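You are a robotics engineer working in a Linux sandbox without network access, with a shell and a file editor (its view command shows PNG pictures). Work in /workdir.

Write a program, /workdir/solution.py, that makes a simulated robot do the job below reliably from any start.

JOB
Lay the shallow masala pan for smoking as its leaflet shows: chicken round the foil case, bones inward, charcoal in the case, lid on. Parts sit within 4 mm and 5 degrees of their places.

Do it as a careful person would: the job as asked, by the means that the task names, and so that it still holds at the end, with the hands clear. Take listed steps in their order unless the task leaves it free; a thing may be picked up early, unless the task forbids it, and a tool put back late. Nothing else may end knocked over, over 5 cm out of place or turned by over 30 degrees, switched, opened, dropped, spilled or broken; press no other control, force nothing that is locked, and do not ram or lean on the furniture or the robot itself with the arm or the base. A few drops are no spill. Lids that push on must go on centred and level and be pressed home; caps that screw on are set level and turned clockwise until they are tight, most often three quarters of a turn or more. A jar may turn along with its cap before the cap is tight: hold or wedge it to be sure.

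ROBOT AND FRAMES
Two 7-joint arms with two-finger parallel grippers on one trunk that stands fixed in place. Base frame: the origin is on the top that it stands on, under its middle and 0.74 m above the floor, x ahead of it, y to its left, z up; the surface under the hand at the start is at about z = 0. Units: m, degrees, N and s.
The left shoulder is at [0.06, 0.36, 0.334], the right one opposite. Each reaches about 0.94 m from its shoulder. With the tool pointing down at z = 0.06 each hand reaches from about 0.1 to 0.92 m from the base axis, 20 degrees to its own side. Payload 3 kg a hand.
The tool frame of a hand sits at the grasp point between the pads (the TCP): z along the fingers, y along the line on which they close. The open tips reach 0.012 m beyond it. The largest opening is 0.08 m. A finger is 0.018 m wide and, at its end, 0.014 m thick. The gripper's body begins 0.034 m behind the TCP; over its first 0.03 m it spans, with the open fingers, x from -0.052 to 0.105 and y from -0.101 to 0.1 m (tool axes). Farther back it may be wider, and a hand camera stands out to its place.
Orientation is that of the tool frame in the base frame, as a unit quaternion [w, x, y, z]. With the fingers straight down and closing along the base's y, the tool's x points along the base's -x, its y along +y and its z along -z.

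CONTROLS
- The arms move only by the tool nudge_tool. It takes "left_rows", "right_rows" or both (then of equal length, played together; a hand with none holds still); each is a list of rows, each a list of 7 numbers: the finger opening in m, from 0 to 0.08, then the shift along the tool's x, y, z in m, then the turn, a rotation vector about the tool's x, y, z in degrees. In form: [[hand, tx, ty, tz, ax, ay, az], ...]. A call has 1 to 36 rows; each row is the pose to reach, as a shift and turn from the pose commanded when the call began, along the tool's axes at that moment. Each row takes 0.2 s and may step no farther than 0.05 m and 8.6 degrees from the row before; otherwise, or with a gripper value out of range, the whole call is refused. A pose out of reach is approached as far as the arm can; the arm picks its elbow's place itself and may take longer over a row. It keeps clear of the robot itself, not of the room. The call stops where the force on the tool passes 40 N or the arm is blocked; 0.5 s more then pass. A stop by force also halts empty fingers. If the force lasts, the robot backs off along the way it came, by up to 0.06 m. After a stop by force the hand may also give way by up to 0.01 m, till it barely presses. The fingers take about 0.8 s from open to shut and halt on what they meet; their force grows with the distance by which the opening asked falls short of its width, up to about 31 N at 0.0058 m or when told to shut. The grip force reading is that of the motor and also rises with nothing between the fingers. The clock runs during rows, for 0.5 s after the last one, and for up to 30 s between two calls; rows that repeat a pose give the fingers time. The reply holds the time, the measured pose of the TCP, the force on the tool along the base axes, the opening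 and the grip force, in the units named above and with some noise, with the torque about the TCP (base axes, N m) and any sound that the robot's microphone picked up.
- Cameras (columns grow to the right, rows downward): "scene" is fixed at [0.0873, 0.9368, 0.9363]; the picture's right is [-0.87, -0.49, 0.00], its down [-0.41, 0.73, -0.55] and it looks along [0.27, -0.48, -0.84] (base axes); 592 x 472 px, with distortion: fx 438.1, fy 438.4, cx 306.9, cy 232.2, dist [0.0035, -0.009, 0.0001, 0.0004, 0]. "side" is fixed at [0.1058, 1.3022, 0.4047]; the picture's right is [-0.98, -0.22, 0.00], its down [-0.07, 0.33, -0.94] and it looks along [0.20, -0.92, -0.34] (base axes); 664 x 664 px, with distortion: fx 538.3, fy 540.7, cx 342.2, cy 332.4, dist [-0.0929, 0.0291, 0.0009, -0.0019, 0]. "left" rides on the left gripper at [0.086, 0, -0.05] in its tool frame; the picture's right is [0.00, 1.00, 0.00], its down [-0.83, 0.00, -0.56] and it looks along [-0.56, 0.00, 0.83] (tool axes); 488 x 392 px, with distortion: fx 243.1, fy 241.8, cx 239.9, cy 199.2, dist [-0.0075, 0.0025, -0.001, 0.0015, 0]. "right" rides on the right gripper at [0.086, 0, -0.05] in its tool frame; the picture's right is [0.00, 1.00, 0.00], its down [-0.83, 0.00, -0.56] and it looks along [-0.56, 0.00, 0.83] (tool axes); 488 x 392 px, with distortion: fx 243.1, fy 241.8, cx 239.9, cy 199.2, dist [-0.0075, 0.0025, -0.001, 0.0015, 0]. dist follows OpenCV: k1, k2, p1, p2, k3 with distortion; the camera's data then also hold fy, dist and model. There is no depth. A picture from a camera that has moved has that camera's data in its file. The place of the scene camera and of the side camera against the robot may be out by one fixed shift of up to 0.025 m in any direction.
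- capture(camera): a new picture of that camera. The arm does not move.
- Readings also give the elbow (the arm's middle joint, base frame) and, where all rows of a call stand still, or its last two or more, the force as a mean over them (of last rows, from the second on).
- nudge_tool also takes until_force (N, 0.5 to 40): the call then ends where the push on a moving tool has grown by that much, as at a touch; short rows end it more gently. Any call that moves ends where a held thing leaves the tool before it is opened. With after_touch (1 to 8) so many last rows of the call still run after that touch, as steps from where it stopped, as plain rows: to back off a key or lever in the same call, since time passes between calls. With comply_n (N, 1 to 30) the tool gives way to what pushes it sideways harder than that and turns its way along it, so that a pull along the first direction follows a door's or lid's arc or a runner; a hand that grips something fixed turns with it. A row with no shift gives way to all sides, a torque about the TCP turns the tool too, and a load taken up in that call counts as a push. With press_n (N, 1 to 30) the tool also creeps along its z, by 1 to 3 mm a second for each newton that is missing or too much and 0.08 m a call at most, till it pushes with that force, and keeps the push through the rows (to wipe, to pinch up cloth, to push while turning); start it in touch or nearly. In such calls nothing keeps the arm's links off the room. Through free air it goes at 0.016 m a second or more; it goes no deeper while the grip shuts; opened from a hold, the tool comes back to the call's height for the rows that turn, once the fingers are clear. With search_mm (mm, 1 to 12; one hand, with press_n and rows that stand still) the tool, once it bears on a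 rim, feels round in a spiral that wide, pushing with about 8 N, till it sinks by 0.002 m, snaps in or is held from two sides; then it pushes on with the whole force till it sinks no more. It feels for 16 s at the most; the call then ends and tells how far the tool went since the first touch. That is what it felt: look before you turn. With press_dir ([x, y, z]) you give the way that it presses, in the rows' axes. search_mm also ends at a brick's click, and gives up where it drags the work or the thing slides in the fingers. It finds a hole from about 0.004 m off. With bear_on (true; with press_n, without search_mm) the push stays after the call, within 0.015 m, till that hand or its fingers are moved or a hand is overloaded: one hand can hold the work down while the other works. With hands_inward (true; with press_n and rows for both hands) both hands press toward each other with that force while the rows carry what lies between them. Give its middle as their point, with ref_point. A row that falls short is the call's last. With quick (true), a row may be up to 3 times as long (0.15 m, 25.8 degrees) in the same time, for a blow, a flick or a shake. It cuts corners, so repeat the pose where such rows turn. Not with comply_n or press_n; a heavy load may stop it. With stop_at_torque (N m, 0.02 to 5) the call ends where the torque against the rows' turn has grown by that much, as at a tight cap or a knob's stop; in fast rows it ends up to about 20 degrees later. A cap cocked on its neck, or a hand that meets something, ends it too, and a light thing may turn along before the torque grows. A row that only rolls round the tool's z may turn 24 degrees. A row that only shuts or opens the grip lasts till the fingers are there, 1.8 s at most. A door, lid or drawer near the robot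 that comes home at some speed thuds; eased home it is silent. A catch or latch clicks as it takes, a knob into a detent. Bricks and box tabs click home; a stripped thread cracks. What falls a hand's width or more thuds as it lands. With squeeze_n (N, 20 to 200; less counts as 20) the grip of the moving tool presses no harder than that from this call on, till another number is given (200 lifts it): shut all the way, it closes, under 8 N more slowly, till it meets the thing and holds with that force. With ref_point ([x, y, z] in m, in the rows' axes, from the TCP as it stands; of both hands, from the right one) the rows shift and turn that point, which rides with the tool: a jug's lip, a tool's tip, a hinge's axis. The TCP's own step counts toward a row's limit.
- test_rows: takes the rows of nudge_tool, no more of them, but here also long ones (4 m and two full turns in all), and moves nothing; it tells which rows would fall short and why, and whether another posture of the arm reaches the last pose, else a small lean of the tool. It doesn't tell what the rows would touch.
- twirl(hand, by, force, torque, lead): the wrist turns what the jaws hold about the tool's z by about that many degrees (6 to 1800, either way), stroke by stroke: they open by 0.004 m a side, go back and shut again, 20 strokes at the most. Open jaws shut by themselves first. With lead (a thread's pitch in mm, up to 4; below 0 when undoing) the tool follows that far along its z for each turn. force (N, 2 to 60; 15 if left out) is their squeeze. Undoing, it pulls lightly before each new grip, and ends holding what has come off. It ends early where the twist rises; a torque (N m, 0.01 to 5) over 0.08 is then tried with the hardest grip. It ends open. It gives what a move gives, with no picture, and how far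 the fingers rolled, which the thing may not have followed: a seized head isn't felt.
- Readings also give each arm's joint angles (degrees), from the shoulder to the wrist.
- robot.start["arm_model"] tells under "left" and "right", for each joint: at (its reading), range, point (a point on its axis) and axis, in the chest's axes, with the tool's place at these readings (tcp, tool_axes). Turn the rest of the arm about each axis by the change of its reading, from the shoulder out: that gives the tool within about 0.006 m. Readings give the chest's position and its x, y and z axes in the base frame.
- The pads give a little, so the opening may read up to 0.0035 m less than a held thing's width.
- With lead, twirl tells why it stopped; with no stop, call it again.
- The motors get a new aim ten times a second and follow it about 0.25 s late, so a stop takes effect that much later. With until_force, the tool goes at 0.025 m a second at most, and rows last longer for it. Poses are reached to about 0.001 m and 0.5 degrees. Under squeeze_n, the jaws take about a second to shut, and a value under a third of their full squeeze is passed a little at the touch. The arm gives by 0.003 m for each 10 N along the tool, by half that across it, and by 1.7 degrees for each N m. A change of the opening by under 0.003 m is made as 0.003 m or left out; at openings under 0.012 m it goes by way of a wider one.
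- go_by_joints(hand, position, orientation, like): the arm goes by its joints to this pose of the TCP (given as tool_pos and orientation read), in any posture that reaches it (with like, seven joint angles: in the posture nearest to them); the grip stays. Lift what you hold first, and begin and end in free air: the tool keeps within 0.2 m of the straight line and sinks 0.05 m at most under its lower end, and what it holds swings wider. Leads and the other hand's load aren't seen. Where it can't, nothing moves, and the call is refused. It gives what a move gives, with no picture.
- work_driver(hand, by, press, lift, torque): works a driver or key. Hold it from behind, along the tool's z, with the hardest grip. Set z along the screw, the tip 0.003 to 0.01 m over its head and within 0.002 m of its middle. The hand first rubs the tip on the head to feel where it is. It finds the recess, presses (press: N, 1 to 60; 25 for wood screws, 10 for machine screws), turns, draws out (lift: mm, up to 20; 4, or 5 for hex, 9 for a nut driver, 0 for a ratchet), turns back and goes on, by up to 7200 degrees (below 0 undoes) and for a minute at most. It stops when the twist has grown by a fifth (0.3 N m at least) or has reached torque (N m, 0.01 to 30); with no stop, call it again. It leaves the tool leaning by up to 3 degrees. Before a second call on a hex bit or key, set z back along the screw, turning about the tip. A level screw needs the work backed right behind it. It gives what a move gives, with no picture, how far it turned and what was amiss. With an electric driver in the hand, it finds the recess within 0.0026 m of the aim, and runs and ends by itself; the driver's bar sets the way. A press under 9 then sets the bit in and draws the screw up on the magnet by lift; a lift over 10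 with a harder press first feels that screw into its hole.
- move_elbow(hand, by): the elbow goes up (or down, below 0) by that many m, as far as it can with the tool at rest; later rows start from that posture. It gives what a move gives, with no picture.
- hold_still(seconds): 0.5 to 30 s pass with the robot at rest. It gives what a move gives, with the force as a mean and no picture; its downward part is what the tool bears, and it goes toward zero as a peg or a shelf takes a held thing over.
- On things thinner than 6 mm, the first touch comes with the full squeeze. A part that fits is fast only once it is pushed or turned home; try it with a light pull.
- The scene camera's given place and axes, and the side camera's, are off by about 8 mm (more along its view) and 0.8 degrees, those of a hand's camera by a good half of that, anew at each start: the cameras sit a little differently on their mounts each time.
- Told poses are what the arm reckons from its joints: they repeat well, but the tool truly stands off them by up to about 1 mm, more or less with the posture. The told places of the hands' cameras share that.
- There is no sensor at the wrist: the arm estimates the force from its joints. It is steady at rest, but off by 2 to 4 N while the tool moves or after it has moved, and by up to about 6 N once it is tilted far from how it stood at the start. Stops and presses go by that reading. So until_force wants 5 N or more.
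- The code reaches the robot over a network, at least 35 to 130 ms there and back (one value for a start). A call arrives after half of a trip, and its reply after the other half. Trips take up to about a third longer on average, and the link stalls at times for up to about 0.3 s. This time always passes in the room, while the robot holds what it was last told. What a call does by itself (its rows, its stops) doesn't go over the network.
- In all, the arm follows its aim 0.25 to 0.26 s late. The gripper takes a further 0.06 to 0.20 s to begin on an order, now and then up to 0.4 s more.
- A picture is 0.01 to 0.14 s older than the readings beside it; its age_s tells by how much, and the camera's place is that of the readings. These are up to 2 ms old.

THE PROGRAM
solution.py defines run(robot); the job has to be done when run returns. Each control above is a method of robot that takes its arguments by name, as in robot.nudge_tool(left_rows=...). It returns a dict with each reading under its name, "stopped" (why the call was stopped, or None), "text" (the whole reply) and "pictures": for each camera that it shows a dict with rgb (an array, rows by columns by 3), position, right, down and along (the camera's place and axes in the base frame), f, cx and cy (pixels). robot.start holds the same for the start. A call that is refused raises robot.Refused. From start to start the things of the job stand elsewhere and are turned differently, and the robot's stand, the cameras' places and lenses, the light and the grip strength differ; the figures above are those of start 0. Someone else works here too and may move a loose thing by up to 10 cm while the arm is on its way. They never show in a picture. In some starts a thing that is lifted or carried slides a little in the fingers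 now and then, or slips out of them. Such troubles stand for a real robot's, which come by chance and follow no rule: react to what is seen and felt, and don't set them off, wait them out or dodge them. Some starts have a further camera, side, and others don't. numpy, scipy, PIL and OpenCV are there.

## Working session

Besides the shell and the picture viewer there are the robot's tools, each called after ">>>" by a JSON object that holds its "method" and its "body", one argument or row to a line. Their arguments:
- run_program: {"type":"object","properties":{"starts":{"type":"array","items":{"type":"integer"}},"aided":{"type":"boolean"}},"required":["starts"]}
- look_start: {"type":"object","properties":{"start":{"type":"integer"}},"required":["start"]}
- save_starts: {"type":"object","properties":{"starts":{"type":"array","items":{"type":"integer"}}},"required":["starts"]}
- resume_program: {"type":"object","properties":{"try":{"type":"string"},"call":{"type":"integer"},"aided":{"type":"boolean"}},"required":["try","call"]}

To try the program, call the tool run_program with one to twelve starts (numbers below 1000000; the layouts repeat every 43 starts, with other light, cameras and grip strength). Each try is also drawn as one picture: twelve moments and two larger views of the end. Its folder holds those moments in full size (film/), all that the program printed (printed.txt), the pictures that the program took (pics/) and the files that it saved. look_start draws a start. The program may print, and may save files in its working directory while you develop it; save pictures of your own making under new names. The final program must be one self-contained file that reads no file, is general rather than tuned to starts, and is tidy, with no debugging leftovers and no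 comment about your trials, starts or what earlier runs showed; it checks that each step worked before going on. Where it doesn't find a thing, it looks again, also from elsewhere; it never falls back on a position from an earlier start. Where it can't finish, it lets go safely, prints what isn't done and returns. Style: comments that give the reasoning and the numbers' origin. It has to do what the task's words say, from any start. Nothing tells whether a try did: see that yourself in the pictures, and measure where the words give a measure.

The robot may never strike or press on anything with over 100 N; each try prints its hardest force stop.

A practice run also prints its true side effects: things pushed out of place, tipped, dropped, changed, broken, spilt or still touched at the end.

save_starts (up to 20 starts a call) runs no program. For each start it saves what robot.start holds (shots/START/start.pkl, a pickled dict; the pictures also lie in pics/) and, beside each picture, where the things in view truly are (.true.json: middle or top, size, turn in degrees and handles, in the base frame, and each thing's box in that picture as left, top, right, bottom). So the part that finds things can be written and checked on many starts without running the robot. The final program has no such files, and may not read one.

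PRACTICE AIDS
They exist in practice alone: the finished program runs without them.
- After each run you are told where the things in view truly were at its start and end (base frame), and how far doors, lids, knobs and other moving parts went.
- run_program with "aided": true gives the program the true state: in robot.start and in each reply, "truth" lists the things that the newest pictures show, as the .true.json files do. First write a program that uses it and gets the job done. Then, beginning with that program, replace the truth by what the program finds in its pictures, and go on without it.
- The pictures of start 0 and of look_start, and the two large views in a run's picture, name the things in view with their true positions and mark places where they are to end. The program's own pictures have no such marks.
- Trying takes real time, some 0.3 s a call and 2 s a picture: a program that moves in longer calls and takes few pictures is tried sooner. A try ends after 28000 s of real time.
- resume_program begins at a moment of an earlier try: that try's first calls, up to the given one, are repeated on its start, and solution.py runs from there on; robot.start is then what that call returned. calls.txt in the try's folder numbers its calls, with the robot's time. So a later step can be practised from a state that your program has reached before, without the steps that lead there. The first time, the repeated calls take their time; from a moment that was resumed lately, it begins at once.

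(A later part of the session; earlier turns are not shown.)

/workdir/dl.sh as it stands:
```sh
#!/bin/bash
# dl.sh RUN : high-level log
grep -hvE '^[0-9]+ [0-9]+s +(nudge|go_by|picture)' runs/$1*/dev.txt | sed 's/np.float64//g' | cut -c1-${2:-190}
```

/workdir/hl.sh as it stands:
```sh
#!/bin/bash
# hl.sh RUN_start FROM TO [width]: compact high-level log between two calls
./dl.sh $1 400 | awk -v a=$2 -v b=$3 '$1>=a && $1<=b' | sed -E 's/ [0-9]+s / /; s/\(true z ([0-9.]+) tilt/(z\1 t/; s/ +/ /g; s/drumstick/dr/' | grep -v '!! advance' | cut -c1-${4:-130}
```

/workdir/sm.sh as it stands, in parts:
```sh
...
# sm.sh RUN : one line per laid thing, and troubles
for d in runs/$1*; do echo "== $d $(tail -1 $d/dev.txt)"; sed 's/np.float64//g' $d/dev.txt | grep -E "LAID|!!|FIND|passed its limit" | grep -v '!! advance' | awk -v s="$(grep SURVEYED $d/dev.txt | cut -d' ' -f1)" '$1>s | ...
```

```bash
cd /workdir && sed 's/np.float64//g' runs/053_start1047/dev.txt | awk '$1>=62 && $1<=120' | cut -c1-200 | sed -E 's/\[-?[0-9]+(, -?[0-9]+){6}\]//' | head -90; sed -n 80,88p runs/053_start1047/calls.txt | cut -c1-200
```

```text
62 108s       go_by [0.293, 0.7318, 0.2446]  [-1.7, 1.5, 0.6] 0.08   
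63 109s       nudge [0.2927, 0.7327, 0.2445]  [-1.8, 0.6, 1.6] 0.08   
64 109s    picture 13 survey/find
64 109s   confirm tray True [1.38, 1.38, 1.38] [0.2927 0.7315 0.    ] yaw 8.5 tilt 0 ERR 0.7 0.5 yaw 90.5 (true z 0.0060 tilt 0)
64 109s   spot drumstick [0.1861 0.7859 0.0195] yaw 4.3 tilt 0 ERR 0.1 0.9 yaw 0.3 (true z 0.0190 tilt 0)
64 109s   spot drumstick [0.2823 0.8002 0.0195] yaw 8.0 tilt 0 ERR -0.7 0.2 yaw 0.0 (true z 0.0190 tilt 0)
64 109s   spot drumstick [0.3788 0.8149 0.0195] yaw 13.3 tilt 0 ERR -1.2 -0.1 yaw 1.3 (true z 0.0190 tilt 0)
64 109s   spot drumstick [0.1961 0.7191 0.0195] yaw 4.5 tilt 0 ERR 0.1 1.1 yaw 0.5 (true z 0.0190 tilt 0)
64 109s   spot drumstick [0.2924 0.7335 0.0195] yaw 8.4 tilt 0 ERR -0.6 0.5 yaw 0.4 (true z 0.0190 tilt 0)
64 109s   spot drumstick [0.3885 0.7479 0.0195] yaw 13.6 tilt 0 ERR -1.5 0.9 yaw 1.6 (true z 0.0190 tilt 0)
64 109s   spot chunk [0.206  0.6525 0.0201] yaw 3.8 tilt 0 ERR -0.0 1.5 yaw -0.2 (true z 0.0200 tilt 0)
64 109s   spot chunk [0.3026 0.6669 0.0201] yaw 9.0 tilt 0 ERR -0.4 1.9 yaw 1.0 (true z 0.0200 tilt 0)
64 109s   spot chunk [0.3991 0.6811 0.0201] yaw 13.9 tilt 0 ERR -0.9 1.1 yaw 1.9 (true z 0.0200 tilt 0)
64 109s SURVEYED mount [-0.2 -2.1  6.4] [-0.02  0.1  -0.32] pan [0.2958 0.4462 0.    ] yaw -3.0 tilt 0 ERR -0.2 0.2 yaw 0.0 (true z 0.0380 tilt 0) leaflets [array([0.53, 0.65, 0.  ]), array([ 0.53, -0
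64 109s LAY foil case
64 109s  TAKE foil case [0.461 0.2   0.   ] yaw 180 lean 35 width 0.062 cost 3
65 124s       nudge [0.2925, 0.7328, 0.2442]  [0.3, 1.0, -0.4] 0.076   
66 126s       go_by [0.4325, 0.5842, 0.2015]  [-1.4, 1.5, 2.6] 0.076   
67 128s       go_by [0.4901, 0.394, 0.1631]  [-2.1, 3.4, 1.5] 0.076   
68 130s       go_by [0.4606, 0.2004, 0.1262]  [-1.6, 2.6, 1.4] 0.076   
69 131s       nudge [0.4621, 0.2002, 0.1262]  [-1.8, 1.7, 0.5] 0.076   
71 131s    picture 14 approach
71 131s   see foil case [1.17]  [0.461  0.2003 0.    ] yaw 0.0 tilt 0 ERR -2.0 0.3 yaw 0.0 (true z 0.0150 tilt 0)
72 132s       nudge [0.4605, 0.1999, 0.0656]  [-2.2, 2.2, 0.7] 0.076   
73 132s    picture 15 approach
73 132s   see foil case [1.07]  [0.462  0.2003 0.    ] yaw 0.0 tilt 0 ERR -1.0 0.3 yaw 0.0 (true z 0.0150 tilt 0)
74 133s       nudge [0.4623, 0.2003, 0.0659]  [-1.1, 2.4, 1.1] 0.076   
75 135s       nudge [0.4621, 0.2002, 0.0337]  [-2.6, 2.1, 2.0] 0.076  {'until_force': 9} 
76 136s       nudge [0.4617, 0.2001, 0.026]  [-2.6, 2.5, 0.3] 0.076  {'until_force': 7} 
77 138s       nudge [0.4618, 0.2001, 0.026]  [-2.5, 2.4, 0.5] 0.0626   
78 140s       nudge [0.4623, 0.2008, 0.1268]  [-2.6, 0.6, 0.5] 0.0626   
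78 140s  SET foil case [0.    0.    0.008] 0
79 141s       go_by [0.3995, 0.3484, 0.133]  [1.0, 0.3, 0.6] 0.0626   
80 143s       go_by [0.2955, 0.4462, 0.1343]  [-1.8, 2.9, 0.9] 0.0626   
81 144s       nudge [0.2956, 0.4461, 0.1343]  [-1.9, 3.0, 0.9] 0.0626   
83 144s    picture 16 
83 144s   check pan True 1.76 [-0.2 -0.1  0. ] [0.2957 0.4461 0.    ] yaw -3.0 tilt 0 ERR -0.3 0.1 yaw 0.0 (true z 0.0380 tilt 0)
84 145s       nudge [0.2955, 0.4458, 0.0732]  [-1.7, 2.6, 0.0] 0.0626   
85 147s       nudge [0.2959, 0.4461, 0.0521]  [-2.1, 1.1, 1.2] 0.0447 STOPPED stopped in row 6 (left hand): the held thing left the tool; the commanded pose is now the
85 147s   !! set_down it has slipped out of the fingers match 1.76
85 147s   !! advance it has slipped out of the fingers match 1.76
86 148s       nudge [0.2959, 0.446, 0.0522]  [-1.0, 1.8, 0.1] 0.0538   
87 150s       nudge [0.2958, 0.4459, 0.1301]  [-2.0, 2.3, 0.5] 0.0538   
87 150s  FIND foil case
87 150s  FIND pan
88 152s       go_by [0.2967, 0.4459, 0.2473]  [-2.4, 1.6, 0.8] 0.0538   
89 152s       nudge [0.2967, 0.4458, 0.2473]  [-0.9, 1.0, 0.9] 0.0538   
90 152s    picture 17 find/find
90 152s   confirm pan True [0.18, 2.11, 1.18] [0.2957 0.4462 0.    ] yaw -2.7 tilt 0 ERR -0.3 0.2 yaw 0.3 (true z 0.0380 tilt 0)
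92 153s       nudge [0.2964, 0.4466, 0.2528]  [-0.2, 2.1, -0.3] 0.0538   
93 153s    picture 18 find
94 155s       go_by [0.3161, 0.4518, 0.1592]  [-0.3, 1.5, 1.2] 0.0538   
95 156s       nudge [0.3168, 0.4525, 0.159]  [-1.5, 2.0, 1.5] 0.0538   
96 156s    picture 19 find/confirm
96 156s   confirm foil case True [0.25, 1.44, 1.49] [0.2964 0.452  0.008 ] yaw 0.0 tilt 0 ERR -1.6 0.0 yaw 0.0 (true z 0.0230 tilt 0)
96 156s  TAKE foil case [0.296 0.452 0.008] yaw 180 lean 35 width 0.062 cost 11
97 158s       nudge [0.3168, 0.4525, 0.159]  [-1.6, 2.0, 1.6] 0.0758   
98 159s       go_by [0.2963, 0.4521, 0.1336]  [-1.5, 0.8, 2.4] 0.0758   
99 160s       nudge [0.2963, 0.4522, 0.1347]  [-1.2, 0.6, 0.7] 0.0758   
101 160s    picture 20 approach
101 160s   see foil case [1.4]  [0.296 0.452 0.008] yaw 0.0 tilt 0 ERR -2.0 0.0 yaw 0.0 (true z 0.0230 tilt 0)
102 161s       nudge [0.2958, 0.4518, 0.0733]  [-3.1, 1.2, 0.4] 0.0758   
103 161s    picture 21 approach
103 161s   see foil case [1.31]  [0.297  0.4519 0.008 ] yaw 0.0 tilt 0 ERR -1.0 -0.1 yaw 0.0 (true z 0.0230 tilt 0)
104 162s       nudge [0.2975, 0.4525, 0.0744]  [-3.0, 1.5, 0.4] 0.0758   
105 164s       nudge [0.297, 0.4513, 0.0423]  [-2.4, 2.3, 0.8] 0.0758  {'until_force': 9} 
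106 165s       nudge [0.2968, 0.4511, 0.0337]  [-1.2, 2.2, 1.6] 0.0758  {'until_force': 7} 
107 167s       nudge [0.2966, 0.4516, 0.0336]  [-2.5, 1.3, 2.8] 0.0609   
108 168s       nudge [0.2971, 0.4519, 0.134]  [-2.1, 1.4, 0.2] 0.0615   
108 168s  SET foil case [0.    0.    0.008] 3
110 169s       nudge [0.2954, 0.4474, 0.1343]  [-0.7, 4.5, 1.8] 0.0615   
111 169s    picture 22 
111 169s   check pan True 1.74 [-0.1 -0.4  0. ] [0.2956 0.4459 0.    ] yaw -2.7 tilt 0 ERR -0.4 -0.1 yaw 0.3 (true z 0.0380 tilt 0)
112 171s       nudge [0.2951, 0.445, 0.0727]  [-3.0, 1.4, 1.7] 0.0615   
113 173s       nudge [0.2953, 0.4461, 0.0421]  [-1.9, 2.8, 1.0] 0.0615  {'until_force': 9} 
114 174s       nudge [0.295, 0.4464, 0.0336]  [-2.5, 2.9, 2.8] 0.0615 STOPPED stopped in row 3 (left hand): the force on the tool changed by as much as was asked; the 
115 175s       nudge [0.295, 0.4464, 0.0335]  [-2.4, 2.5, 2.1] 0.0735   
116 177s       nudge [0.2952, 0.4457, 0.073]  [-1.9, 2.0, -0.4] 0.0735   
117 177s    picture 23 set_down/withdraw
118 178s       nudge [0.295, 0.4461, 0.1349]  [-1.9, 2.6, -0.4] 0.0735   
119 178s    picture 24 set_down/withdraw
119 178s   see foil case [1.34]  [0.2956 0.4462 0.008 ] yaw -0.0 tilt 0 ERR -0.4 0.2 yaw 0.0 (true z 0.0230 tilt 0)
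119 178s  LAID foil case seen [-0.   0.3  0. ] [-0.  0. -0.] TRUE [ 0.  0. 15.] yaw 0 tilt 0
119 178s LAY drumstick
119 178s  TAKE drumstick [0.186 0.786 0.02 ] yaw 4 lean 35 width 0.029 cost 9
120 182s       nudge [0.295, 0.4461, 0.1344]  [-2.0, 2.8, -0.6] 0.0424   
80 143.0 s go_by_joints
81 143.8 s nudge_tool
82 143.8 s test_rows
83 143.8 s capture
84 145.2 s nudge_tool
85 147.0 s nudge_tool
86 148.2 s nudge_tool
87 149.9 s nudge_tool
88 151.6 s go_by_joints
```

```bash
cd /workdir && ./hl.sh 053_start1051 466 675 150; echo; ./hl.sh 053_start1054 420 600 150
```

```text
475 check pan True 1.70 [ 0.1 -0.1 0. ] [0.301 0.4631 0. ] yaw 0.8 tilt 0 ERR 0.0 -0.9 yaw -0.2 (z0.0380 t 0)
475 see chunk [0.57] [0.3743 0.4208 0.0241] yaw -28.8 tilt 0 ERR 0.3 -1.2 yaw 0.2 (z0.0240 t 0)
475 see chunk [0.95] [0.2272 0.4197 0.0241] yaw -150.7 tilt 0 ERR -0.8 -0.3 yaw 0.3 (z0.0240 t 0)
475 see chunk [0.6] [0.2991 0.5488 0.0241] yaw 92.1 tilt 0 ERR 0.1 0.8 yaw 1.1 (z0.0240 t 0)
475 see dr [0.79] [0.3271 0.3908 0.0235] yaw -66.1 tilt 0 ERR 0.1 -1.2 yaw -0.1 (z0.0230 t 0)
475 see dr [0.73] [0.2242 0.4763 0.0235] yaw 170.4 tilt 0 ERR -0.8 0.3 yaw -0.6 (z0.0230 t 0)
475 see dr [0.67] [0.3476 0.5219 0.0235] yaw 49.8 tilt 0 ERR -0.4 -1.1 yaw -0.2 (z0.0230 t 0)
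475 see dr [0.91] [0.2747 0.3918 0.0235] yaw -109.2 tilt 0 ERR -0.3 -1.2 yaw -0.2 (z0.0230 t 0)
475 see dr [0.58] [0.2516 0.523 0.0235] yaw 129.5 tilt 0 ERR -0.4 0.0 yaw 0.5 (z0.0230 t 0)
475 see dr [0.78] [0.3761 0.4783 0.0235] yaw 12.1 tilt 0 ERR 0.1 0.3 yaw 1.1 (z0.0230 t 0)
475 see foil case [1.4] [0.2998 0.4638 0.008 ] yaw -179.2 tilt 0 ERR -1.2 -1.2 yaw 0.0 (z0.0230 t 0)
475 MISPLACED None
475 LAY charcoal
480 check tray True 1.24 [-0.2 -0.2 0. ] [0.3515 0.741 0. ] yaw -4.7 tilt 0 ERR 1.5 -0.0 yaw 90.3 (z0.0060 t 0)
480 TAKE charcoal [0.621 0.227 0.012] yaw -48 lean -0 width 0.026 cost 9
491 see charcoal [1.24, 1.24, 1.52] [0.6235 0.2274 0.0121] yaw -137.6 tilt 92 ERR 0.5 -1.6 yaw 0.4 (z0.0120 t 92)
493 see charcoal [1.24, 1.52, 1.38] [0.6235 0.2274 0.0121] yaw -137.6 tilt 92 ERR 0.5 -1.6 yaw 0.4 (z0.0120 t 92)
513 see charcoal [1.01, 0.89, 1.36] [0.3552 0.8008 0.0161] yaw -5.1 tilt 92 ERR 0.2 0.8 yaw -0.1 (z0.0160 t 92)
513 STAGED charcoal seen [-1.2 0. 0. ] [ 0. -0.3 0. ]
518 check tray True 1.28 [ 0.1 -0. 0. ] [0.3516 0.741 0. ] yaw -4.7 tilt 0 ERR 1.6 -0.0 yaw 90.3 (z0.0060 t 0)
518 TAKE charcoal [0.355 0.801 0.016] yaw 85 lean 54 width 0.026 cost 5
525 see charcoal [1.28, 1.28, 1.31] [0.3552 0.8006 0.0161] yaw -4.8 tilt 92 ERR 0.2 0.6 yaw 0.2 (z0.0160 t 92)
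527 see charcoal [1.28, 1.31, 1.3] [0.3552 0.8023 0.0161] yaw -5.3 tilt 92 ERR 0.2 2.3 yaw -0.3 (z0.0160 t 92)
527 !! approach it lies the other way round match 1.37
533 check tray True 1.27 [-0.2 -0. 0. ] [0.3515 0.741 0. ] yaw -4.7 tilt 0 ERR 1.5 0.0 yaw 90.3 (z0.0060 t 0)
533 TAKE charcoal [0.355 0.801 0.016] yaw -96 lean 54 width 0.026 cost 9
539 see charcoal [1.27, 1.27, 1.65] [0.3568 0.7981 0.0161] yaw -5.5 tilt 88 ERR 1.8 -1.9 yaw -0.5 (z0.0160 t 92)
541 see charcoal [1.27, 1.65, 1.62] [0.356 0.7973 0.0161] yaw -5.4 tilt 88 ERR 1.0 -2.7 yaw -0.4 (z0.0160 t 92)
560 see charcoal [1.0, 1.04, 0.8] [0.3564 0.8013 0.0209] yaw -99.0 tilt 0 ERR 0.4 0.3 yaw -4.0 (z0.0210 t 180)
560 STAGED charcoal seen [-0.5 -0. 0. ] [-0. -0. -4.3]
560 TAKE charcoal [0.356 0.801 0.021] yaw 81 lean 22 width 0.023 cost 6
567 see charcoal [1.12, 1.1, 0.99] [0.3572 0.8021 0.0209] yaw -91.8 tilt 0 ERR 1.2 1.1 yaw 3.2 (z0.0210 t 180)
569 see charcoal [1.01, 0.99, 0.93] [0.3566 0.8008 0.0209] yaw -93.4 tilt 0 ERR 0.6 -0.2 yaw 1.6 (z0.0210 t 180)
569 !! approach it lies the other way round match 0.58
574 check tray True 1.29 [0.1 0.1 0. ] [0.3515 0.7411 0. ] yaw -4.7 tilt 0 ERR 1.5 0.1 yaw 90.3 (z0.0060 t 0)
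574 TAKE charcoal [0.357 0.802 0.021] yaw 84 lean 54 width 0.023 cost 5
582 see charcoal [1.29, 1.29, 1.4] [0.3573 0.8011 0.0209] yaw -96.3 tilt nan ERR 1.3 0.1 yaw -1.3 (z0.0210 t 180)
584 see charcoal [1.29, 1.4, 1.28] [0.3577 0.8017 0.0209] yaw -96.4 tilt nan ERR 1.7 0.7 yaw -1.4 (z0.0210 t 180)
605 see charcoal [0.9, 0.99, 1.36] [0.2668 0.8081 0.018 ] yaw -2.6 tilt 90 ERR 1.8 1.1 yaw 73.4 (z0.0180 t 90)
605 STAGED charcoal seen [0. 0.3 0. ] [-0.2 -0. 0. ]
610 check tray True 1.29 [ 0.1 -0. 0. ] [0.3516 0.7411 0. ] yaw -4.7 tilt 0 ERR 1.6 0.1 yaw 90.3 (z0.0060 t 0)
610 TAKE charcoal [0.267 0.808 0.018] yaw 175 lean 54 width 0.023 cost 4
615 see charcoal [1.29, 1.29, 1.71] [0.2653 0.8073 0.018 ] yaw -4.0 tilt 90 ERR 0.3 0.3 yaw 72.0 (z0.0180 t 90)
617 see charcoal [1.29, 1.71, 1.66] [0.2643 0.808 0.018 ] yaw -3.5 tilt 90 ERR -0.7 1.0 yaw 72.5 (z0.0180 t 90)
637 see charcoal [1.46, 1.51, 1.03] [0.3565 0.8001 0.0209] yaw 174.2 tilt 0 ERR 0.5 0.1 yaw -0.8 (z0.0210 t 0)
637 STAGED charcoal seen [-0. 0.8 0. ] [ 0. -0. -1.]
637 TAKE charcoal [0.357 0.8 0.021] yaw -6 lean 22 width 0.023 cost 5
647 see charcoal [1.52, 1.49, 1.35] [0.3569 0.8012 0.0209] yaw 175.3 tilt 0 ERR 0.9 1.2 yaw 0.3 (z0.0210 t 0)
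649 see charcoal [1.39, 1.38, 1.26] [0.3561 0.8012 0.0209] yaw 175.3 tilt 0 ERR 0.1 1.2 yaw 0.3 (z0.0210 t 0)
654 SET charcoal [0. 0. 0.028] 0
661 check pan True 1.47 [0.1 0.3 0. ] [0.3012 0.4633 0. ] yaw 0.8 tilt 0 ERR 0.2 -0.7 yaw -0.2 (z0.0380 t 0)
665 RIGHT charcoal
672 see charcoal [0.93, 0.88, 0.71] [0.3003 0.4636 0.0279] yaw 2.6 tilt 0 ERR -0.7 -0.4 yaw 0.6 (z0.0280 t 0)
672 LAID charcoal seen [-0.8 0.3 0. ] [0. 0. 1.8] TRUE [0. 0. 0.1] yaw 1 tilt 0
672 INSPECT

420 see charcoal [1.4, 1.4, 1.79] [0.548 0.3597 0.0121] yaw -92.5 tilt 92 ERR 0.0 -0.3 yaw -0.5 (z0.0120 t 92)
422 see charcoal [1.4, 1.79, 1.58] [0.5479 0.3597 0.0121] yaw -91.6 tilt 92 ERR -0.1 -0.3 yaw 0.4 (z0.0120 t 92)
441 see charcoal [0.9, 0.78, 1.42] [0.2546 0.792 0.0161] yaw 6.3 tilt 92 ERR 0.6 1.0 yaw 1.3 (z0.0160 t 92)
441 STAGED charcoal seen [-0. -0. -0.4] [ 0. 1.5 -0.1]
447 check tray True 1.41 [-0.2 0. 0. ] [0.2596 0.7318 0. ] yaw 4.8 tilt 0 ERR 0.6 -0.2 yaw 89.8 (z0.0060 t 0)
447 TAKE charcoal [0.254 0.792 0.016] yaw 96 lean 54 width 0.026 cost 7
454 see charcoal [1.41, 1.41, 1.77] [0.2533 0.7926 0.0161] yaw 4.1 tilt 92 ERR -0.7 1.6 yaw -0.9 (z0.0160 t 92)
456 see charcoal [1.41, 1.77, 1.67] [0.2539 0.7937 0.0161] yaw 4.3 tilt 92 ERR -0.1 2.7 yaw -0.7 (z0.0160 t 92)
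456 !! approach it lies the other way round match 1.73
462 check tray True 1.42 [0. 0.2 0. ] [0.2595 0.7319 0. ] yaw 4.8 tilt 0 ERR 0.5 -0.1 yaw 89.8 (z0.0060 t 0)
462 TAKE charcoal [0.254 0.792 0.016] yaw -86 lean 54 width 0.026 cost 2
468 see charcoal [1.43, 1.42, 1.9] [0.2552 0.7901 0.0161] yaw 4.6 tilt 88 ERR 1.2 -0.9 yaw -0.4 (z0.0160 t 92)
470 see charcoal [1.42, 1.9, 1.92] [0.2549 0.7892 0.0161] yaw 4.8 tilt 88 ERR 0.9 -1.8 yaw -0.2 (z0.0160 t 92)
489 see charcoal [1.11, 1.13, 0.87] [0.2547 0.7902 0.0209] yaw -89.7 tilt 0 ERR 0.7 0.2 yaw -1.7 (z0.0210 t 180)
489 STAGED charcoal seen [1.5 0. 0. ] [-0. 0. -4.5]
489 TAKE charcoal [0.255 0.79 0.021] yaw 90 lean 22 width 0.023 cost 11
497 see charcoal [1.26, 1.26, 1.14] [0.2539 0.7913 0.0209] yaw -84.2 tilt 0 ERR -0.1 1.3 yaw 3.8 (z0.0210 t 180)
499 see charcoal [1.18, 1.18, 1.13] TIPPED [0.2557 0.7936 0.0209] yaw -83.2 tilt 0 ERR 1.7 3.6 yaw 4.8 (z0.0210 t 180)
499 !! approach it lies the other way round match 0.79
504 check tray True 1.41 [0.2 0.2 0. ] [0.2597 0.732 0. ] yaw 4.8 tilt 0 ERR 0.7 0.0 yaw 89.8 (z0.0060 t 0)
504 TAKE charcoal [0.255 0.791 0.021] yaw 91 lean 54 width 0.023 cost 7
512 see charcoal [1.41, 1.41, 1.77] TIPPED [0.2542 0.7911 0.0209] yaw -89.0 tilt nan ERR 0.2 1.1 yaw -1.0 (z0.0210 t 180)
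514 see charcoal [1.41, 1.77, 1.75] TIPPED [0.2552 0.7911 0.0209] yaw -88.0 tilt nan ERR 1.2 1.1 yaw -0.0 (z0.0210 t 180)
533 see charcoal [1.14, 1.22, 1.62] TIPPED [0.2546 0.7925 0.018 ] yaw -173.8 tilt 90 ERR -0.4 0.5 yaw -114.8 (z0.0180 t 90)
533 STAGED charcoal seen [ 0. -0.6 -0. ] [0. 0. 0.]
537 check tray True 1.41 [-0.2 0. 0. ] [0.2596 0.732 0. ] yaw 4.8 tilt 0 ERR 0.6 0.0 yaw 89.8 (z0.0060 t 0)
537 TAKE charcoal [0.255 0.792 0.018] yaw -175 lean 54 width 0.023 cost 4
543 see charcoal [1.41, 1.41, 1.96] TIPPED [0.254 0.792 0.018] yaw -174.1 tilt 90 ERR -1.0 -0.0 yaw -115.1 (z0.0180 t 90)
545 see charcoal [1.41, 1.96, 1.95] TIPPED [0.2531 0.7924 0.018 ] yaw -174.1 tilt 90 ERR -1.9 0.4 yaw -115.1 (z0.0180 t 90)
563 see charcoal [1.63, 1.68, 1.07] [0.2545 0.7923 0.0209] yaw -175.0 tilt 0 ERR 0.5 0.3 yaw -0.0 (z0.0210 t 0)
563 STAGED charcoal seen [ 0. -0.4 0. ] [ 0. -0. 0.2]
563 TAKE charcoal [0.255 0.792 0.021] yaw 5 lean 22 width 0.023 cost 8
573 see charcoal [1.82, 1.79, 1.59] [0.2557 0.7931 0.0209] yaw -174.3 tilt 0 ERR 1.7 1.1 yaw 0.7 (z0.0210 t 0)
575 see charcoal [1.7, 1.7, 1.55] [0.2553 0.7931 0.0209] yaw -175.1 tilt 0 ERR 1.3 1.1 yaw -0.1 (z0.0210 t 0)
580 SET charcoal [0. 0. 0.028] 0
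587 check pan True 1.78 [-0.1 -0.1 0. ] [0.3237 0.4529 0. ] yaw -1.8 tilt 0 ERR 0.7 -0.1 yaw -0.8 (z0.0380 t 0)
591 RIGHT charcoal
598 see charcoal [1.04, 1.0, 0.78] [0.3247 0.4533 0.0279] yaw -2.0 tilt 0 ERR -0.3 -0.7 yaw -1.0 (z0.0280 t 0)
598 LAID charcoal seen [1. 0.4 0. ] [-0. 0. -0.1] TRUE [2. 1. 0.1] yaw 0 tilt 0
598 INSPECT
```

```bash
cd /workdir && ./hl.sh 053_start1053 186 362 150 | grep -v "SET"; sed 's/np.float64//g' runs/053_start1053/dev.txt | awk '($1>=197 && $1<=204) || ($1>=287 && $1<=294)' | cut -c1-170 | sed -E 's/\[-?[0-9]+(, -?[0-9]+){6}\]//' | grep -E "nudge|go_by"
```

```text
198 check pan True 1.94 [0.2 0.6 0. ] [0.3344 0.453 0. ] yaw -1.7 tilt 0 ERR 0.4 -0.0 yaw 0.3 (z0.0380 t 0)
201 !! set_down something is in the way match 1.94
204 FIND dr
204 FIND pan
211 confirm pan True [0.22, 2.14, 1.11] [0.3345 0.4528 0. ] yaw -1.4 tilt 0 ERR 0.5 -0.2 yaw 0.6 (z0.0380 t 0)
219 confirm dr False [0.42, 0.26, 0.34] [0.4892 0.4728 0.0235] yaw -35.6 tilt 0 ERR 79.2 9.8 yaw -45.6 (z0.0230 t 0)
224 confirm dr True [0.47, 0.29, 0.56] [0.3842 0.5086 0.0235] yaw 51.9 tilt 0 ERR -1.8 -1.4 yaw 1.9 (z0.0230 t 0)
224 TAKE dr [0.384 0.509 0.024] yaw 50 lean 35 width 0.029 cost 52
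232 see dr [0.87] [0.3862 0.51 0.0235] yaw 50.3 tilt 0 ERR 0.2 -0.0 yaw 0.3 (z0.0230 t 0)
234 see dr [0.89] [0.3856 0.5096 0.0235] yaw 50.2 tilt 0 ERR -0.4 -0.4 yaw 0.2 (z0.0230 t 0)
235 LAY dr
235 TAKE dr [0.317 0.767 0.02 ] yaw 1 lean 42 width 0.029 cost 6
245 see dr [1.08] [0.3193 0.7674 0.0195] yaw 1.5 tilt 0 ERR 1.3 0.4 yaw 0.5 (z0.0190 t 0)
247 see dr [1.03] [0.3186 0.7674 0.0195] yaw 1.2 tilt 0 ERR 0.6 0.4 yaw 0.2 (z0.0190 t 0)
259 check pan True 1.96 [-0.6 -0.1 0. ] [0.3341 0.4528 0. ] yaw -1.4 tilt 0 ERR 0.1 -0.2 yaw 0.6 (z0.0380 t 0)
267 see dr [0.92] [0.2611 0.4671 0.0235] yaw 168.9 tilt 0 ERR 0.1 -0.9 yaw -0.1 (z0.0230 t 0)
267 LAID dr seen [-1.3 0.4 0. ] [-0. 0. 0.3] TRUE [-1.2 0.5 -0.5] yaw 1 tilt 0
267 LAY dr
267 TAKE dr [0.415 0.769 0.02 ] yaw 6 lean 35 width 0.029 cost 6
274 see dr [1.11] [0.4174 0.7699 0.0195] yaw 5.2 tilt 0 ERR 1.4 0.9 yaw 0.2 (z0.0190 t 0)
276 see dr [1.09] [0.4167 0.7699 0.0195] yaw 5.1 tilt 0 ERR 0.7 0.9 yaw 0.1 (z0.0190 t 0)
288 check pan True 1.59 [ 0.3 -0.1 0. ] [0.3344 0.4527 0. ] yaw -1.4 tilt 0 ERR 0.4 -0.3 yaw 0.6 (z0.0380 t 0)
291 !! set_down something is in the way match 1.59
294 FIND dr
294 FIND pan
298 confirm pan True [0.25, 2.14, 1.11] [0.3362 0.4467 0. ] yaw -1.0 tilt 0 ERR 0.2 -0.3 yaw 0.0 (z0.0380 t 0)
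308 confirm dr False [0.42, 0.37, 0.27] [0.1834 0.4663 0.0235] yaw 83.6 tilt 0 ERR -79.6 5.3 yaw -85.4 (z0.0230 t 0)
315 confirm dr False [0.43, 0.3, 0.34] [0.4682 0.4918 0.0235] yaw 132.5 tilt 0 ERR 56.2 34.8 yaw 121.5 (z0.0230 t 0)
343 confirm dr True [0.36, 0.67, 0.72] [0.3609 0.3742 0.0235] yaw -71.8 tilt 0 ERR -0.1 -0.8 yaw 0.2 (z0.0230 t 0)
343 TAKE dr [0.361 0.374 0.024] yaw -72 lean 42 width 0.029 cost 74
351 see dr [0.93] [0.3625 0.3732 0.0235] yaw -71.6 tilt 0 ERR 1.5 -1.8 yaw 0.4 (z0.0230 t 0)
353 see dr [0.89] [0.362 0.3748 0.0235] yaw -71.6 tilt 0 ERR 1.0 -0.2 yaw 0.4 (z0.0230 t 0)
354 LAY chunk
354 TAKE chunk [0.222 0.697 0.02 ] yaw -3 lean 42 width 0.037 cost 25
360 see chunk [1.4] [0.2223 0.6971 0.0201] yaw -2.9 tilt 0 ERR 1.3 0.1 yaw 0.1 (z0.0200 t 0)
362 see chunk [1.28] [0.2214 0.6972 0.0201] yaw -3.3 tilt 0 ERR 0.4 0.2 yaw -0.3 (z0.0200 t 0)
199 266s       nudge [0.3806, 0.5041, 0.0657]  [1.1, -0.3, 1.6] 0.0269   
200 268s       nudge [0.3808, 0.5055, 0.0337]  [-1.4, -2.1, 4.1] 0.0268  {'until_force': 9} 
201 269s       nudge [0.3806, 0.505, 0.0334]  [-0.6, -1.9, 0.3] 0.0268 STOPPED stopped in row 2 (left hand): the force on the tool change
202 270s       nudge [0.3803, 0.5053, 0.0323]  [-1.9, -1.7, 0.6] 0.0268 STOPPED stopped in row 2 (left hand): the force on the tool chang
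203 272s       nudge [0.3815, 0.5065, 0.0324]  [0.4, 0.2, 0.4] 0.0358   
204 274s       nudge [0.381, 0.5061, 0.1307]  [0.5, 0.1, 1.6] 0.0358   
289 369s       nudge [0.3564, 0.3861, 0.0646]  [-1.2, 4.1, -1.9] 0.0234   
290 371s       nudge [0.3571, 0.3838, 0.0334]  [-2.7, 2.1, 3.2] 0.0212  {'until_force': 9} 
291 372s       nudge [0.357, 0.384, 0.0331]  [-0.8, 0.2, -1.1] 0.0203 STOPPED stopped in row 2 (left hand): the force on the tool changed by
292 372s       nudge [0.3572, 0.384, 0.0329]  [-0.5, -0.7, -1.0] 0.0202 STOPPED stopped in row 2 (left hand): the force on the tool changed 
293 374s       nudge [0.3577, 0.3832, 0.0325]  [-0.3, -1.1, -0.7] 0.0292   
294 376s       nudge [0.3577, 0.3833, 0.13]  [-0.9, 0.3, -2.4] 0.0292   
```

View /workdir/runs/053_start1053/film.png

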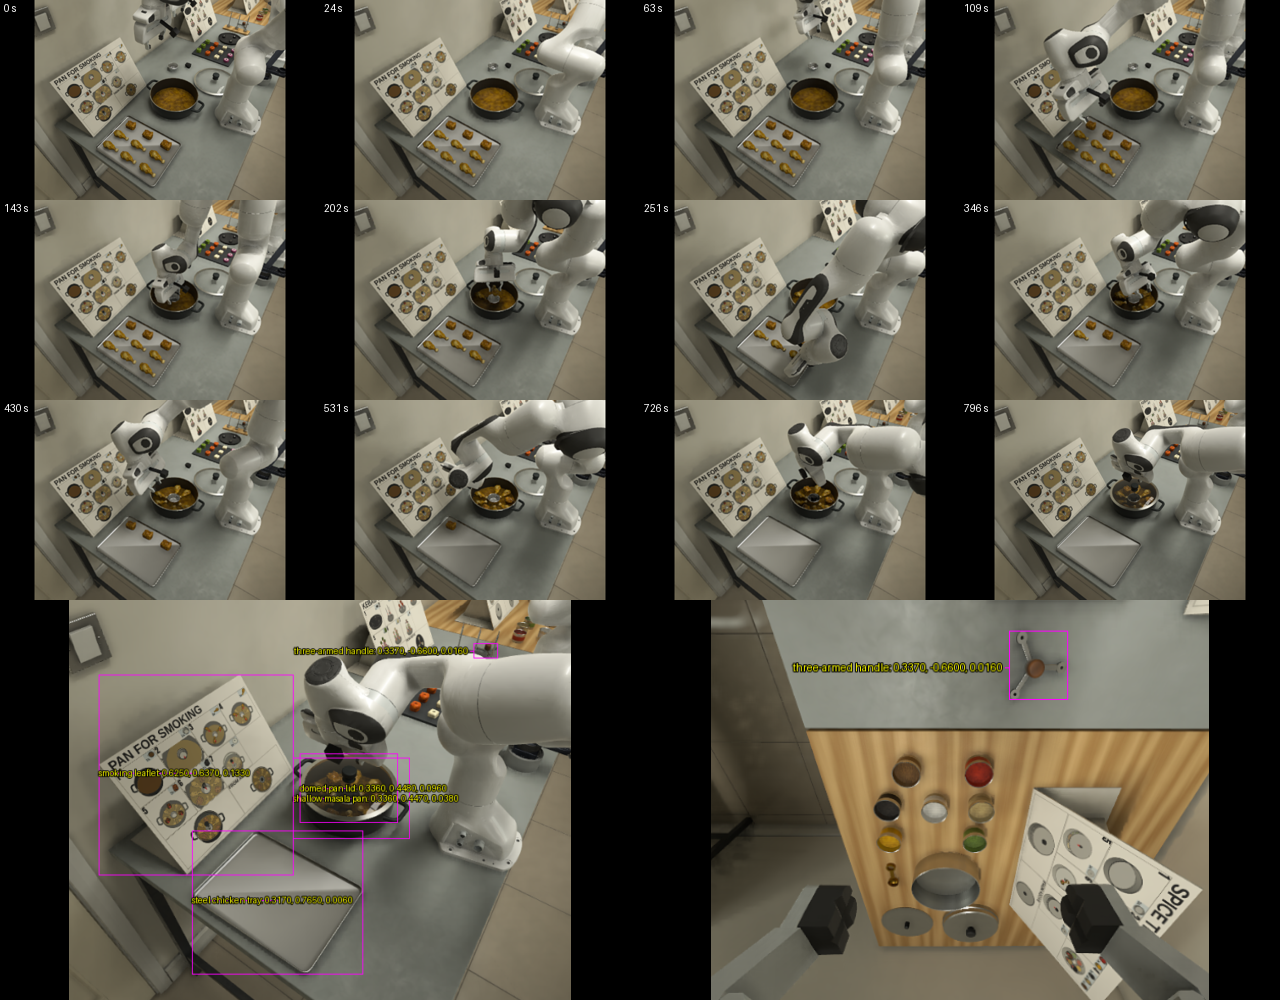

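```bash
cd /workdir && w(){ sed 's/np.float64//g' runs/$1/dev.txt | awk -v a=$2 -v b=$3 '$1>=a && $1<=b' | grep -E "nudge|go_by" | sed -E 's/^([0-9]+) ([0-9]+)s +[a-z_]+ \[[^,]+, [^,]+, ([0-9.]+)\] \[[^]]*\] \[[^]]*\] ([0-9.]+).*/\1:z\3:w\4/' | paste -sd' '; }; w 053_start1048 154 168; w 053_start1048 212 226; w 053_start1050 163 177; w 053_start1050 248 263; w 053_start1051 137 151; w 053_start1051 296 301;  w 053_start1053 188 203; w 053_start1053 277 293; ./hl.sh 053_start1051 290 332 140; ./hl.sh 053_start1044 410 445 140
```

```text
154:z0.0223:w0.0283 155:z0.1204:w0.026 156:z0.1261:w0.026 157:z0.1233:w0.026 158:z0.1254:w0.026 159:z0.1562:w0.026 160:z0.1263:w0.026 161:z0.1261:w0.026 164:z0.066:w0.026 165:z0.0351:w0.0255 166:z0.0314:w0.0255 167:z0.0322:w0.0249 168:z0.0327:w0.0344
213:z0.0612:w0.0431 214:z0.03:w0.0431 215:z0.0203:w0.0431 216:z0.022:w0.0283 217:z0.1205:w0.0263 218:z0.1647:w0.0263 219:z0.1261:w0.0263 220:z0.1258:w0.0263 223:z0.0656:w0.0263 224:z0.0415:w0.0258 225:z0.0316:w0.0252 226:z0.0317:w0.0342
163:z0.0615:w0.0429 164:z0.0299:w0.0429 165:z0.0208:w0.0429 166:z0.0209:w0.0289 167:z0.1211:w0.0289 168:z0.1846:w0.0289 169:z0.1247:w0.0273 170:z0.1248:w0.0273 173:z0.0652:w0.0273 174:z0.0337:w0.0269 175:z0.0333:w0.0269 176:z0.0328:w0.0269 177:z0.0326:w0.0359
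248:z0.0612:w0.0429 249:z0.0293:w0.0429 250:z0.0218:w0.0429 251:z0.022:w0.0289 252:z0.1209:w0.0285 253:z0.1389:w0.0285 254:z0.1277:w0.0285 255:z0.1258:w0.0285 256:z0.1258:w0.0285 259:z0.0665:w0.0285 260:z0.0346:w0.0246 261:z0.0346:w0.0246 262:z0.0346:w0.0246 263:z0.0344:w0.0335
137:z0.0219:w0.0428 138:z0.022:w0.0286 139:z0.1209:w0.0277 140:z0.1908:w0.0277 141:z0.308:w0.0277 142:z0.2169:w0.0277 143:z0.147:w0.0277 144:z0.1264:w0.0263 145:z0.1263:w0.0263 148:z0.0656:w0.0263 149:z0.0375:w0.026 150:z0.0368:w0.026 151:z0.0367:w0.035
297:z0.066:w0.0434 298:z0.0325:w0.0434 299:z0.028:w0.0434 300:z0.1302:w0.0434 301:z0.1371:w0.0434
188:z0.0215:w0.0284 189:z0.1209:w0.0284 190:z0.1264:w0.0284 191:z0.1379:w0.0269 192:z0.1504:w0.0269 193:z0.1527:w0.0269 194:z0.1423:w0.0269 195:z0.1256:w0.0269 196:z0.1254:w0.0269 199:z0.0657:w0.0269 200:z0.0337:w0.0268 201:z0.0334:w0.0268 202:z0.0323:w0.0268 203:z0.0324:w0.0358
277:z0.0616:w0.0433 278:z0.0301:w0.0433 279:z0.0205:w0.0433 280:z0.0206:w0.0289 281:z0.1211:w0.0289 282:z0.2077:w0.0275 283:z0.3609:w0.0275 284:z0.2051:w0.026 285:z0.1245:w0.0234 286:z0.1246:w0.0234 289:z0.0646:w0.0234 290:z0.0334:w0.0212 291:z0.0331:w0.0203 292:z0.0329:w0.0202 293:z0.0325:w0.0292
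290 see dr [0.8] [0.327 0.3919 0.0235] yaw -65.6 tilt 0 ERR 0.0 -0.1 yaw 0.4 (z0.0230 t 0)
290 LAID dr seen [ 0.8 -0.9 0. ] [-0. -0. 3.6] TRUE [ 0.8 -1.5 -0.5] yaw 3 tilt 0
290 TAKE dr [0.327 0.392 0.024] yaw -68 lean 42 width 0.029 cost 175
294 see dr [0.73] [0.3273 0.3916 0.0235] yaw -66.0 tilt 0 ERR 0.3 -0.4 yaw -0.0 (z0.0230 t 0)
296 see dr [0.82] [0.327 0.3922 0.0235] yaw -65.8 tilt 0 ERR 0.0 0.2 yaw 0.2 (z0.0230 t 0)
299 !! take the hand was held up match 0.82
300 FIND dr
300 FIND pan
308 confirm pan True [0.21, 1.9, 1.04] [0.301 0.4629 0. ] yaw 0.8 tilt 0 ERR -0.0 -1.1 yaw -0.2 (z0.0380 t 0)
315 confirm dr False [0.39, 0.23, 0.24] [0.4575 0.4421 0.0235] yaw 36.4 tilt 0 ERR 81.5 -35.9 yaw 25.4 (z0.0230 t 0)
319 confirm dr True [0.52, 0.38, 0.69] [0.3266 0.3908 0.0235] yaw -66.5 tilt 0 ERR -0.4 -1.2 yaw -0.5 (z0.0230 t 0)
319 TAKE dr [0.327 0.391 0.024] yaw -68 lean 35 width 0.029 cost 189
329 see dr [0.79] [0.3273 0.3914 0.0235] yaw -66.5 tilt 0 ERR 0.3 -0.6 yaw -0.5 (z0.0230 t 0)
331 see dr [0.84] [0.327 0.3923 0.0235] yaw -66.2 tilt 0 ERR -0.0 0.3 yaw -0.2 (z0.0230 t 0)
332 LAY chunk
332 TAKE chunk [0.249 0.683 0.02 ] yaw -9 lean 42 width 0.037 cost 24
414 see chunk [1.14] [0.4082 0.4029 0.0241] yaw -31.0 tilt 0 ERR 1.2 -0.1 yaw -1.0 (z0.0240 t 0)
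416 see chunk [1.04] [0.4075 0.4032 0.0241] yaw -31.0 tilt 0 ERR 0.5 0.2 yaw -1.0 (z0.0240 t 0)
417 see chunk [0.88] [0.2631 0.4019 0.0241] yaw -149.9 tilt 0 ERR 0.1 -0.1 yaw 0.1 (z0.0240 t 0)
417 !! see it is not where it was match 0.45
417 FIND chunk
417 FIND pan
424 confirm pan True [0.3, 1.87, 1.04] [0.3355 0.4448 0. ] yaw 0.6 tilt 0 ERR 0.5 0.8 yaw 0.6 (z0.0380 t 0)
430 confirm chunk True [0.48, 0.53, 0.55] [0.3338 0.5277 0.0241] yaw 91.3 tilt 0 ERR -0.2 -0.3 yaw 0.3 (z0.0240 t 0)
430 TAKE chunk [0.334 0.528 0.024] yaw 91 lean 35 width 0.037 cost 53
439 see chunk [1.07] [0.335 0.5283 0.0241] yaw 90.7 tilt 0 ERR 1.0 0.3 yaw -0.3 (z0.0240 t 0)
441 see chunk [0.96] [0.3347 0.5272 0.0241] yaw 90.3 tilt 0 ERR 0.7 -0.8 yaw -0.7 (z0.0240 t 0)
442 see dr [0.75] [0.3609 0.371 0.0235] yaw -66.9 tilt 0 ERR 0.9 -1.0 yaw 0.1 (z0.0230 t 0)
442 see dr [0.75] [0.2601 0.4573 0.0235] yaw 171.7 tilt 0 ERR -0.9 -0.7 yaw -0.3 (z0.0230 t 0)
442 see dr [0.67] [0.3844 0.5015 0.0235] yaw 49.5 tilt 0 ERR 0.4 -0.5 yaw -0.5 (z0.0230 t 0)
442 see dr [0.8] [0.3104 0.3724 0.0235] yaw -110.0 tilt 0 ERR 0.4 -1.6 yaw 0.0 (z0.0230 t 0)
442 see dr [0.57] [0.2863 0.5019 0.0235] yaw 129.3 tilt 0 ERR 0.3 -0.1 yaw 0.3 (z0.0230 t 0)
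442 see dr [0.73] [0.4113 0.4587 0.0235] yaw 11.2 tilt 0 ERR 1.3 0.7 yaw 1.2 (z0.0230 t 0)
442 see foil case [1.21] [0.3357 0.4439 0.008 ] yaw 135.6 tilt 0 ERR -0.3 -1.1 yaw 0.0 (z0.0230 t 0)
442 MISPLACED None
442 LAY charcoal
```

```bash
cd /workdir && cat > st.py <<'E'
import re,glob,sys,numpy as np,collections
rows=[]
for f in sorted(sum([glob.glob('runs/%s*/dev.txt'%r) for r in sys.argv[1:]],[])):
    take=None;width=None;closing=False;see=None
    for l in open(f):
        l=l.replace('np.float64','')
        m=re.search(r'TAKE (\w+) .*yaw (\S+) lean (\S+)',l)
        if m: take=(m[1],int(m[3]));ws=[]
        m=re.search(r'see (\w+) .*ERR (\S+) (\S+) yaw (\S+)',l)
        if m and not (take and 'SET' in (see or '')): last=(float(m[2]),float(m[3]),float(m[4]))
        m=re.search(r' SET (\w+) \[.*\] (-?\d+)',l)
        if m: place=int(m[2])%360; pre=last; w0=ws[-1] if ws else 0
        m=re.search(r'nudge .*\] \[.*\] \[.*\] ([0-9.]+)',l)
        if m and take: ws.append(float(m[1]))
        m=re.search(r'LAID (drumstick|chunk) seen \[ *(\S+) +(\S+) +\S+ *\] \[ *\S+ +\S+ +([^\] ]+) *\] TRUE \[ *(\S+) +(\S+) +\S+ *\] yaw (\S+)',l)
        if m: rows.append((m[1],take[1],place,w0,*map(float,m.groups()[1:]),pre[2]))
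for kind in ('drumstick','chunk'):
  for key,name in ((1,'lean'),(2,'place')):
    g=collections.defaultdict(list)
    for r in rows:
        if r[0]==kind: g[r[key]].append(r[3:])
    for k in sorted(g):
        a=np.array(g[k]); print(kind,name,k,len(a),'true mean',a[:,4:7].mean(0).round(1),'sd',a[:,4:7].std(0).round(1),'n(yaw>=2)',int((a[:,6]>=2).sum()),'seen-true',(a[:,1:4]-a[:,4:7]).mean(0).round(1),(a[:,1:4]-a[:,4:7]).std(0).round(1))
a=np.array([r[3:] for r in rows if r[0]=='drumstick'])
for lo,hi in((0,.0275),(.0275,.0282),(.0282,.0286),(.0286,.029),(.029,.04)):
    b=a[(a[:,0]>=lo)&(a[:,0]<hi)]
    if len(b): print(lo,hi,len(b),b[:,4:7].mean(0).round(1),b[:,6].std().round(1))
E
python3 st.py 051 052 053; cat x7.py | head -40
```

```text
drumstick lean 35 71 true mean [ 0.3 -0.3  0.1] sd [0.6 0.8 1.1] n(yaw>=2) 7 seen-true [-0.6  0.1 -0.1] [0.5 0.8 0.4]
drumstick lean 42 93 true mean [ 0.2 -0.2  0.2] sd [0.9 0.9 1. ] n(yaw>=2) 12 seen-true [-0.3  0.1  0.2] [0.7 0.7 0.4]
drumstick place 10 28 true mean [ 0.5 -0.4 -0.1] sd [0.5 0.8 1.1] n(yaw>=2) 3 seen-true [-0.6  0.2 -0. ] [0.5 0.9 0.5]
drumstick place 50 27 true mean [ 0.4 -0.1 -0.1] sd [0.7 0.8 0.6] n(yaw>=2) 0 seen-true [-0.6 -0.  -0.1] [0.5 0.8 0.4]
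drumstick place 130 25 true mean [ 0.3 -0.2  0.3] sd [1.  0.9 1. ] n(yaw>=2) 3 seen-true [-0.5  0.2  0. ] [0.6 0.8 0.4]
drumstick place 170 28 true mean [ 0.3 -0.2  0.1] sd [1.  1.  0.9] n(yaw>=2) 3 seen-true [-0.5  0.1  0.1] [0.7 0.7 0.5]
drumstick place 250 28 true mean [ 0.1 -0.2  0.2] sd [0.8 0.9 0.8] n(yaw>=2) 3 seen-true [-0.2  0.   0.3] [0.9 0.7 0.4]
drumstick place 290 28 true mean [ 0.1 -0.4  0.8] sd [0.7 0.8 1.3] n(yaw>=2) 7 seen-true [-0.4  0.1  0.1] [0.6 0.7 0.4]
chunk lean 35 8 true mean [-0.4  0.  22. ] sd [ 1.   0.8 57.8] n(yaw>=2) 1 seen-true [  0.    0.4 -22.2] [ 0.9  0.8 56. ]
chunk lean 42 74 true mean [0.4 0.1 2.8] sd [ 1.   0.7 19.9] n(yaw>=2) 7 seen-true [-0.2  0.3 -3.2] [ 0.7  0.7 20.5]
chunk place 90 29 true mean [ 0.5  0.  12.6] sd [ 1.   0.8 43.9] n(yaw>=2) 5 seen-true [ -0.    0.2 -13.2] [ 0.9  0.9 43.8]
chunk place 210 27 true mean [-0.   0.2  0.2] sd [1.1 0.7 0.8] n(yaw>=2) 1 seen-true [-0.   0.3 -0.4] [0.6 0.5 0.5]
chunk place 330 26 true mean [0.4 0.  0.7] sd [0.8 0.6 0.7] n(yaw>=2) 2 seen-true [-0.4  0.4 -0.7] [0.6 0.8 0.9]
0 0.0275 5 [0.8 1.  0.2] 1.3
0.0275 0.0282 17 [0.7 0.  0.4] 1.3
0.0282 0.0286 30 [ 0.4 -0.2  0.1] 1.1
0.0286 0.029 49 [ 0.3 -0.5  0.1] 0.8
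0.029 0.04 63 [ 0.  -0.3  0.2] 1.0

def _work(self):
    scene, arm = self.scene, self.arm
    self.room.arms["right"].travel([PARKED]); arm.set_grip(0.08); scene.survey()
    self.lay(scene.case, STEPS[0][1]); k = scene.charcoal; place = STEPS[-1][1]
    def truth():
        scene.picture(); u = [t for t in STATE['truth'] if 'charcoal' in t['name']]; c = [t for t in STATE['truth'] if 'case' in t['name']]
        if not u: return '?'
        u = u[0]; G = scene.pan.pose
        return '[%.0f %.0f y%.0f t%d]' % (*(G.inv()(u['centre']) * 1000)[:2], (u['yaw'] - G.yaw + 180) % 360 - 180, u['tilt']) + ('c%.0f,%.0f' % tuple((G.inv()(c[0]['centre']) * 1000)[:2]) if c else '')
    g, rest = k.turning_up()
    spot, _ = easiest([flat(x, y, 0, yaw) @ rest for x, y in ((0.52, 0.27), (0.5, 0.22)) for yaw in range(0, 360, 30)], lambda p: self.cost(k, g, p) + self.choose(k, place, p)[1], 100)
    self.take(k, g, self.approach(k, g)); st = self.stroke(spot @ self.hold.inv()); arm.travel(st); self.set_down(st)
    out = open('x.txt', 'a')
    grip = Grip(Pose([0.002, 0, 0.025], pointing_down(180, 14)), 0.023)
    self.take(k, grip, self.approach(k, grip)); hover, low, tool = self.way_down(place.shifted([-0.001, 0, 0]))[0]
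    self.go(low, step=0.02); self.lower(tool); arm.load = NO_LOAD; arm.set_grip(0.031)
    G = scene.pan.pose.R; away = -G @ Charcoal.TIPS; home = arm.pose.at_height(tool.p[2] + 0.0005)
    def state():
        scene.picture(); u = [t for t in STATE['truth'] if 'charcoal' in t['name']][0]; return u['tilt'], np.array(u['centre']) + away * 0.0003 * u['tilt']
    t, c0 = state(); print('first', truth(), file=out); c = c0
    slack = (0.031 - 0.0232) / 2 / 0.66
    variants = [(over, step, d) for step in (1.0, 0.3, 0.1) for over in (0.3, 1.3) for d in ('diag', 'y')]
    for n in range(60):
        over, step, d = variants[n % 12]
        here = home.shifted((c - c0) * [1, 1, 0])
        if t < 4 or away @ (c - c0) > 0.001:
            self.go(here.shifted(-away * (slack + 0.0025 + max(0, away @ (c - c0)) * 2)), step=0.002); self.go(here, step=0.002); t, c = state(); here = home.shifted((c - c0) * [1, 1, 0])
        o = 't%d' % t
        self.go(here.shifted(away * (slack - 0.003)), step=0.002); self.go(here.shifted(away * (slack + over / 1000)), step=0.0007)
        o += ' over%.1f' % (1000 * (away @ (arm.pose.p - here.p) - slack)) + truth().split('c')[0]
        self.go(arm.pose.shifted(-away * 0.0035 if d == 'diag' else -G[:, 1] * 0.0025), step=step / 1000)
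        self.go(here, step=0.001); t, c = state()
        print(step, over, d, o, 'end t%d' % t, truth() if n % 6 == 0 else '', file=out, flush=True)
Cook.work = _work
```

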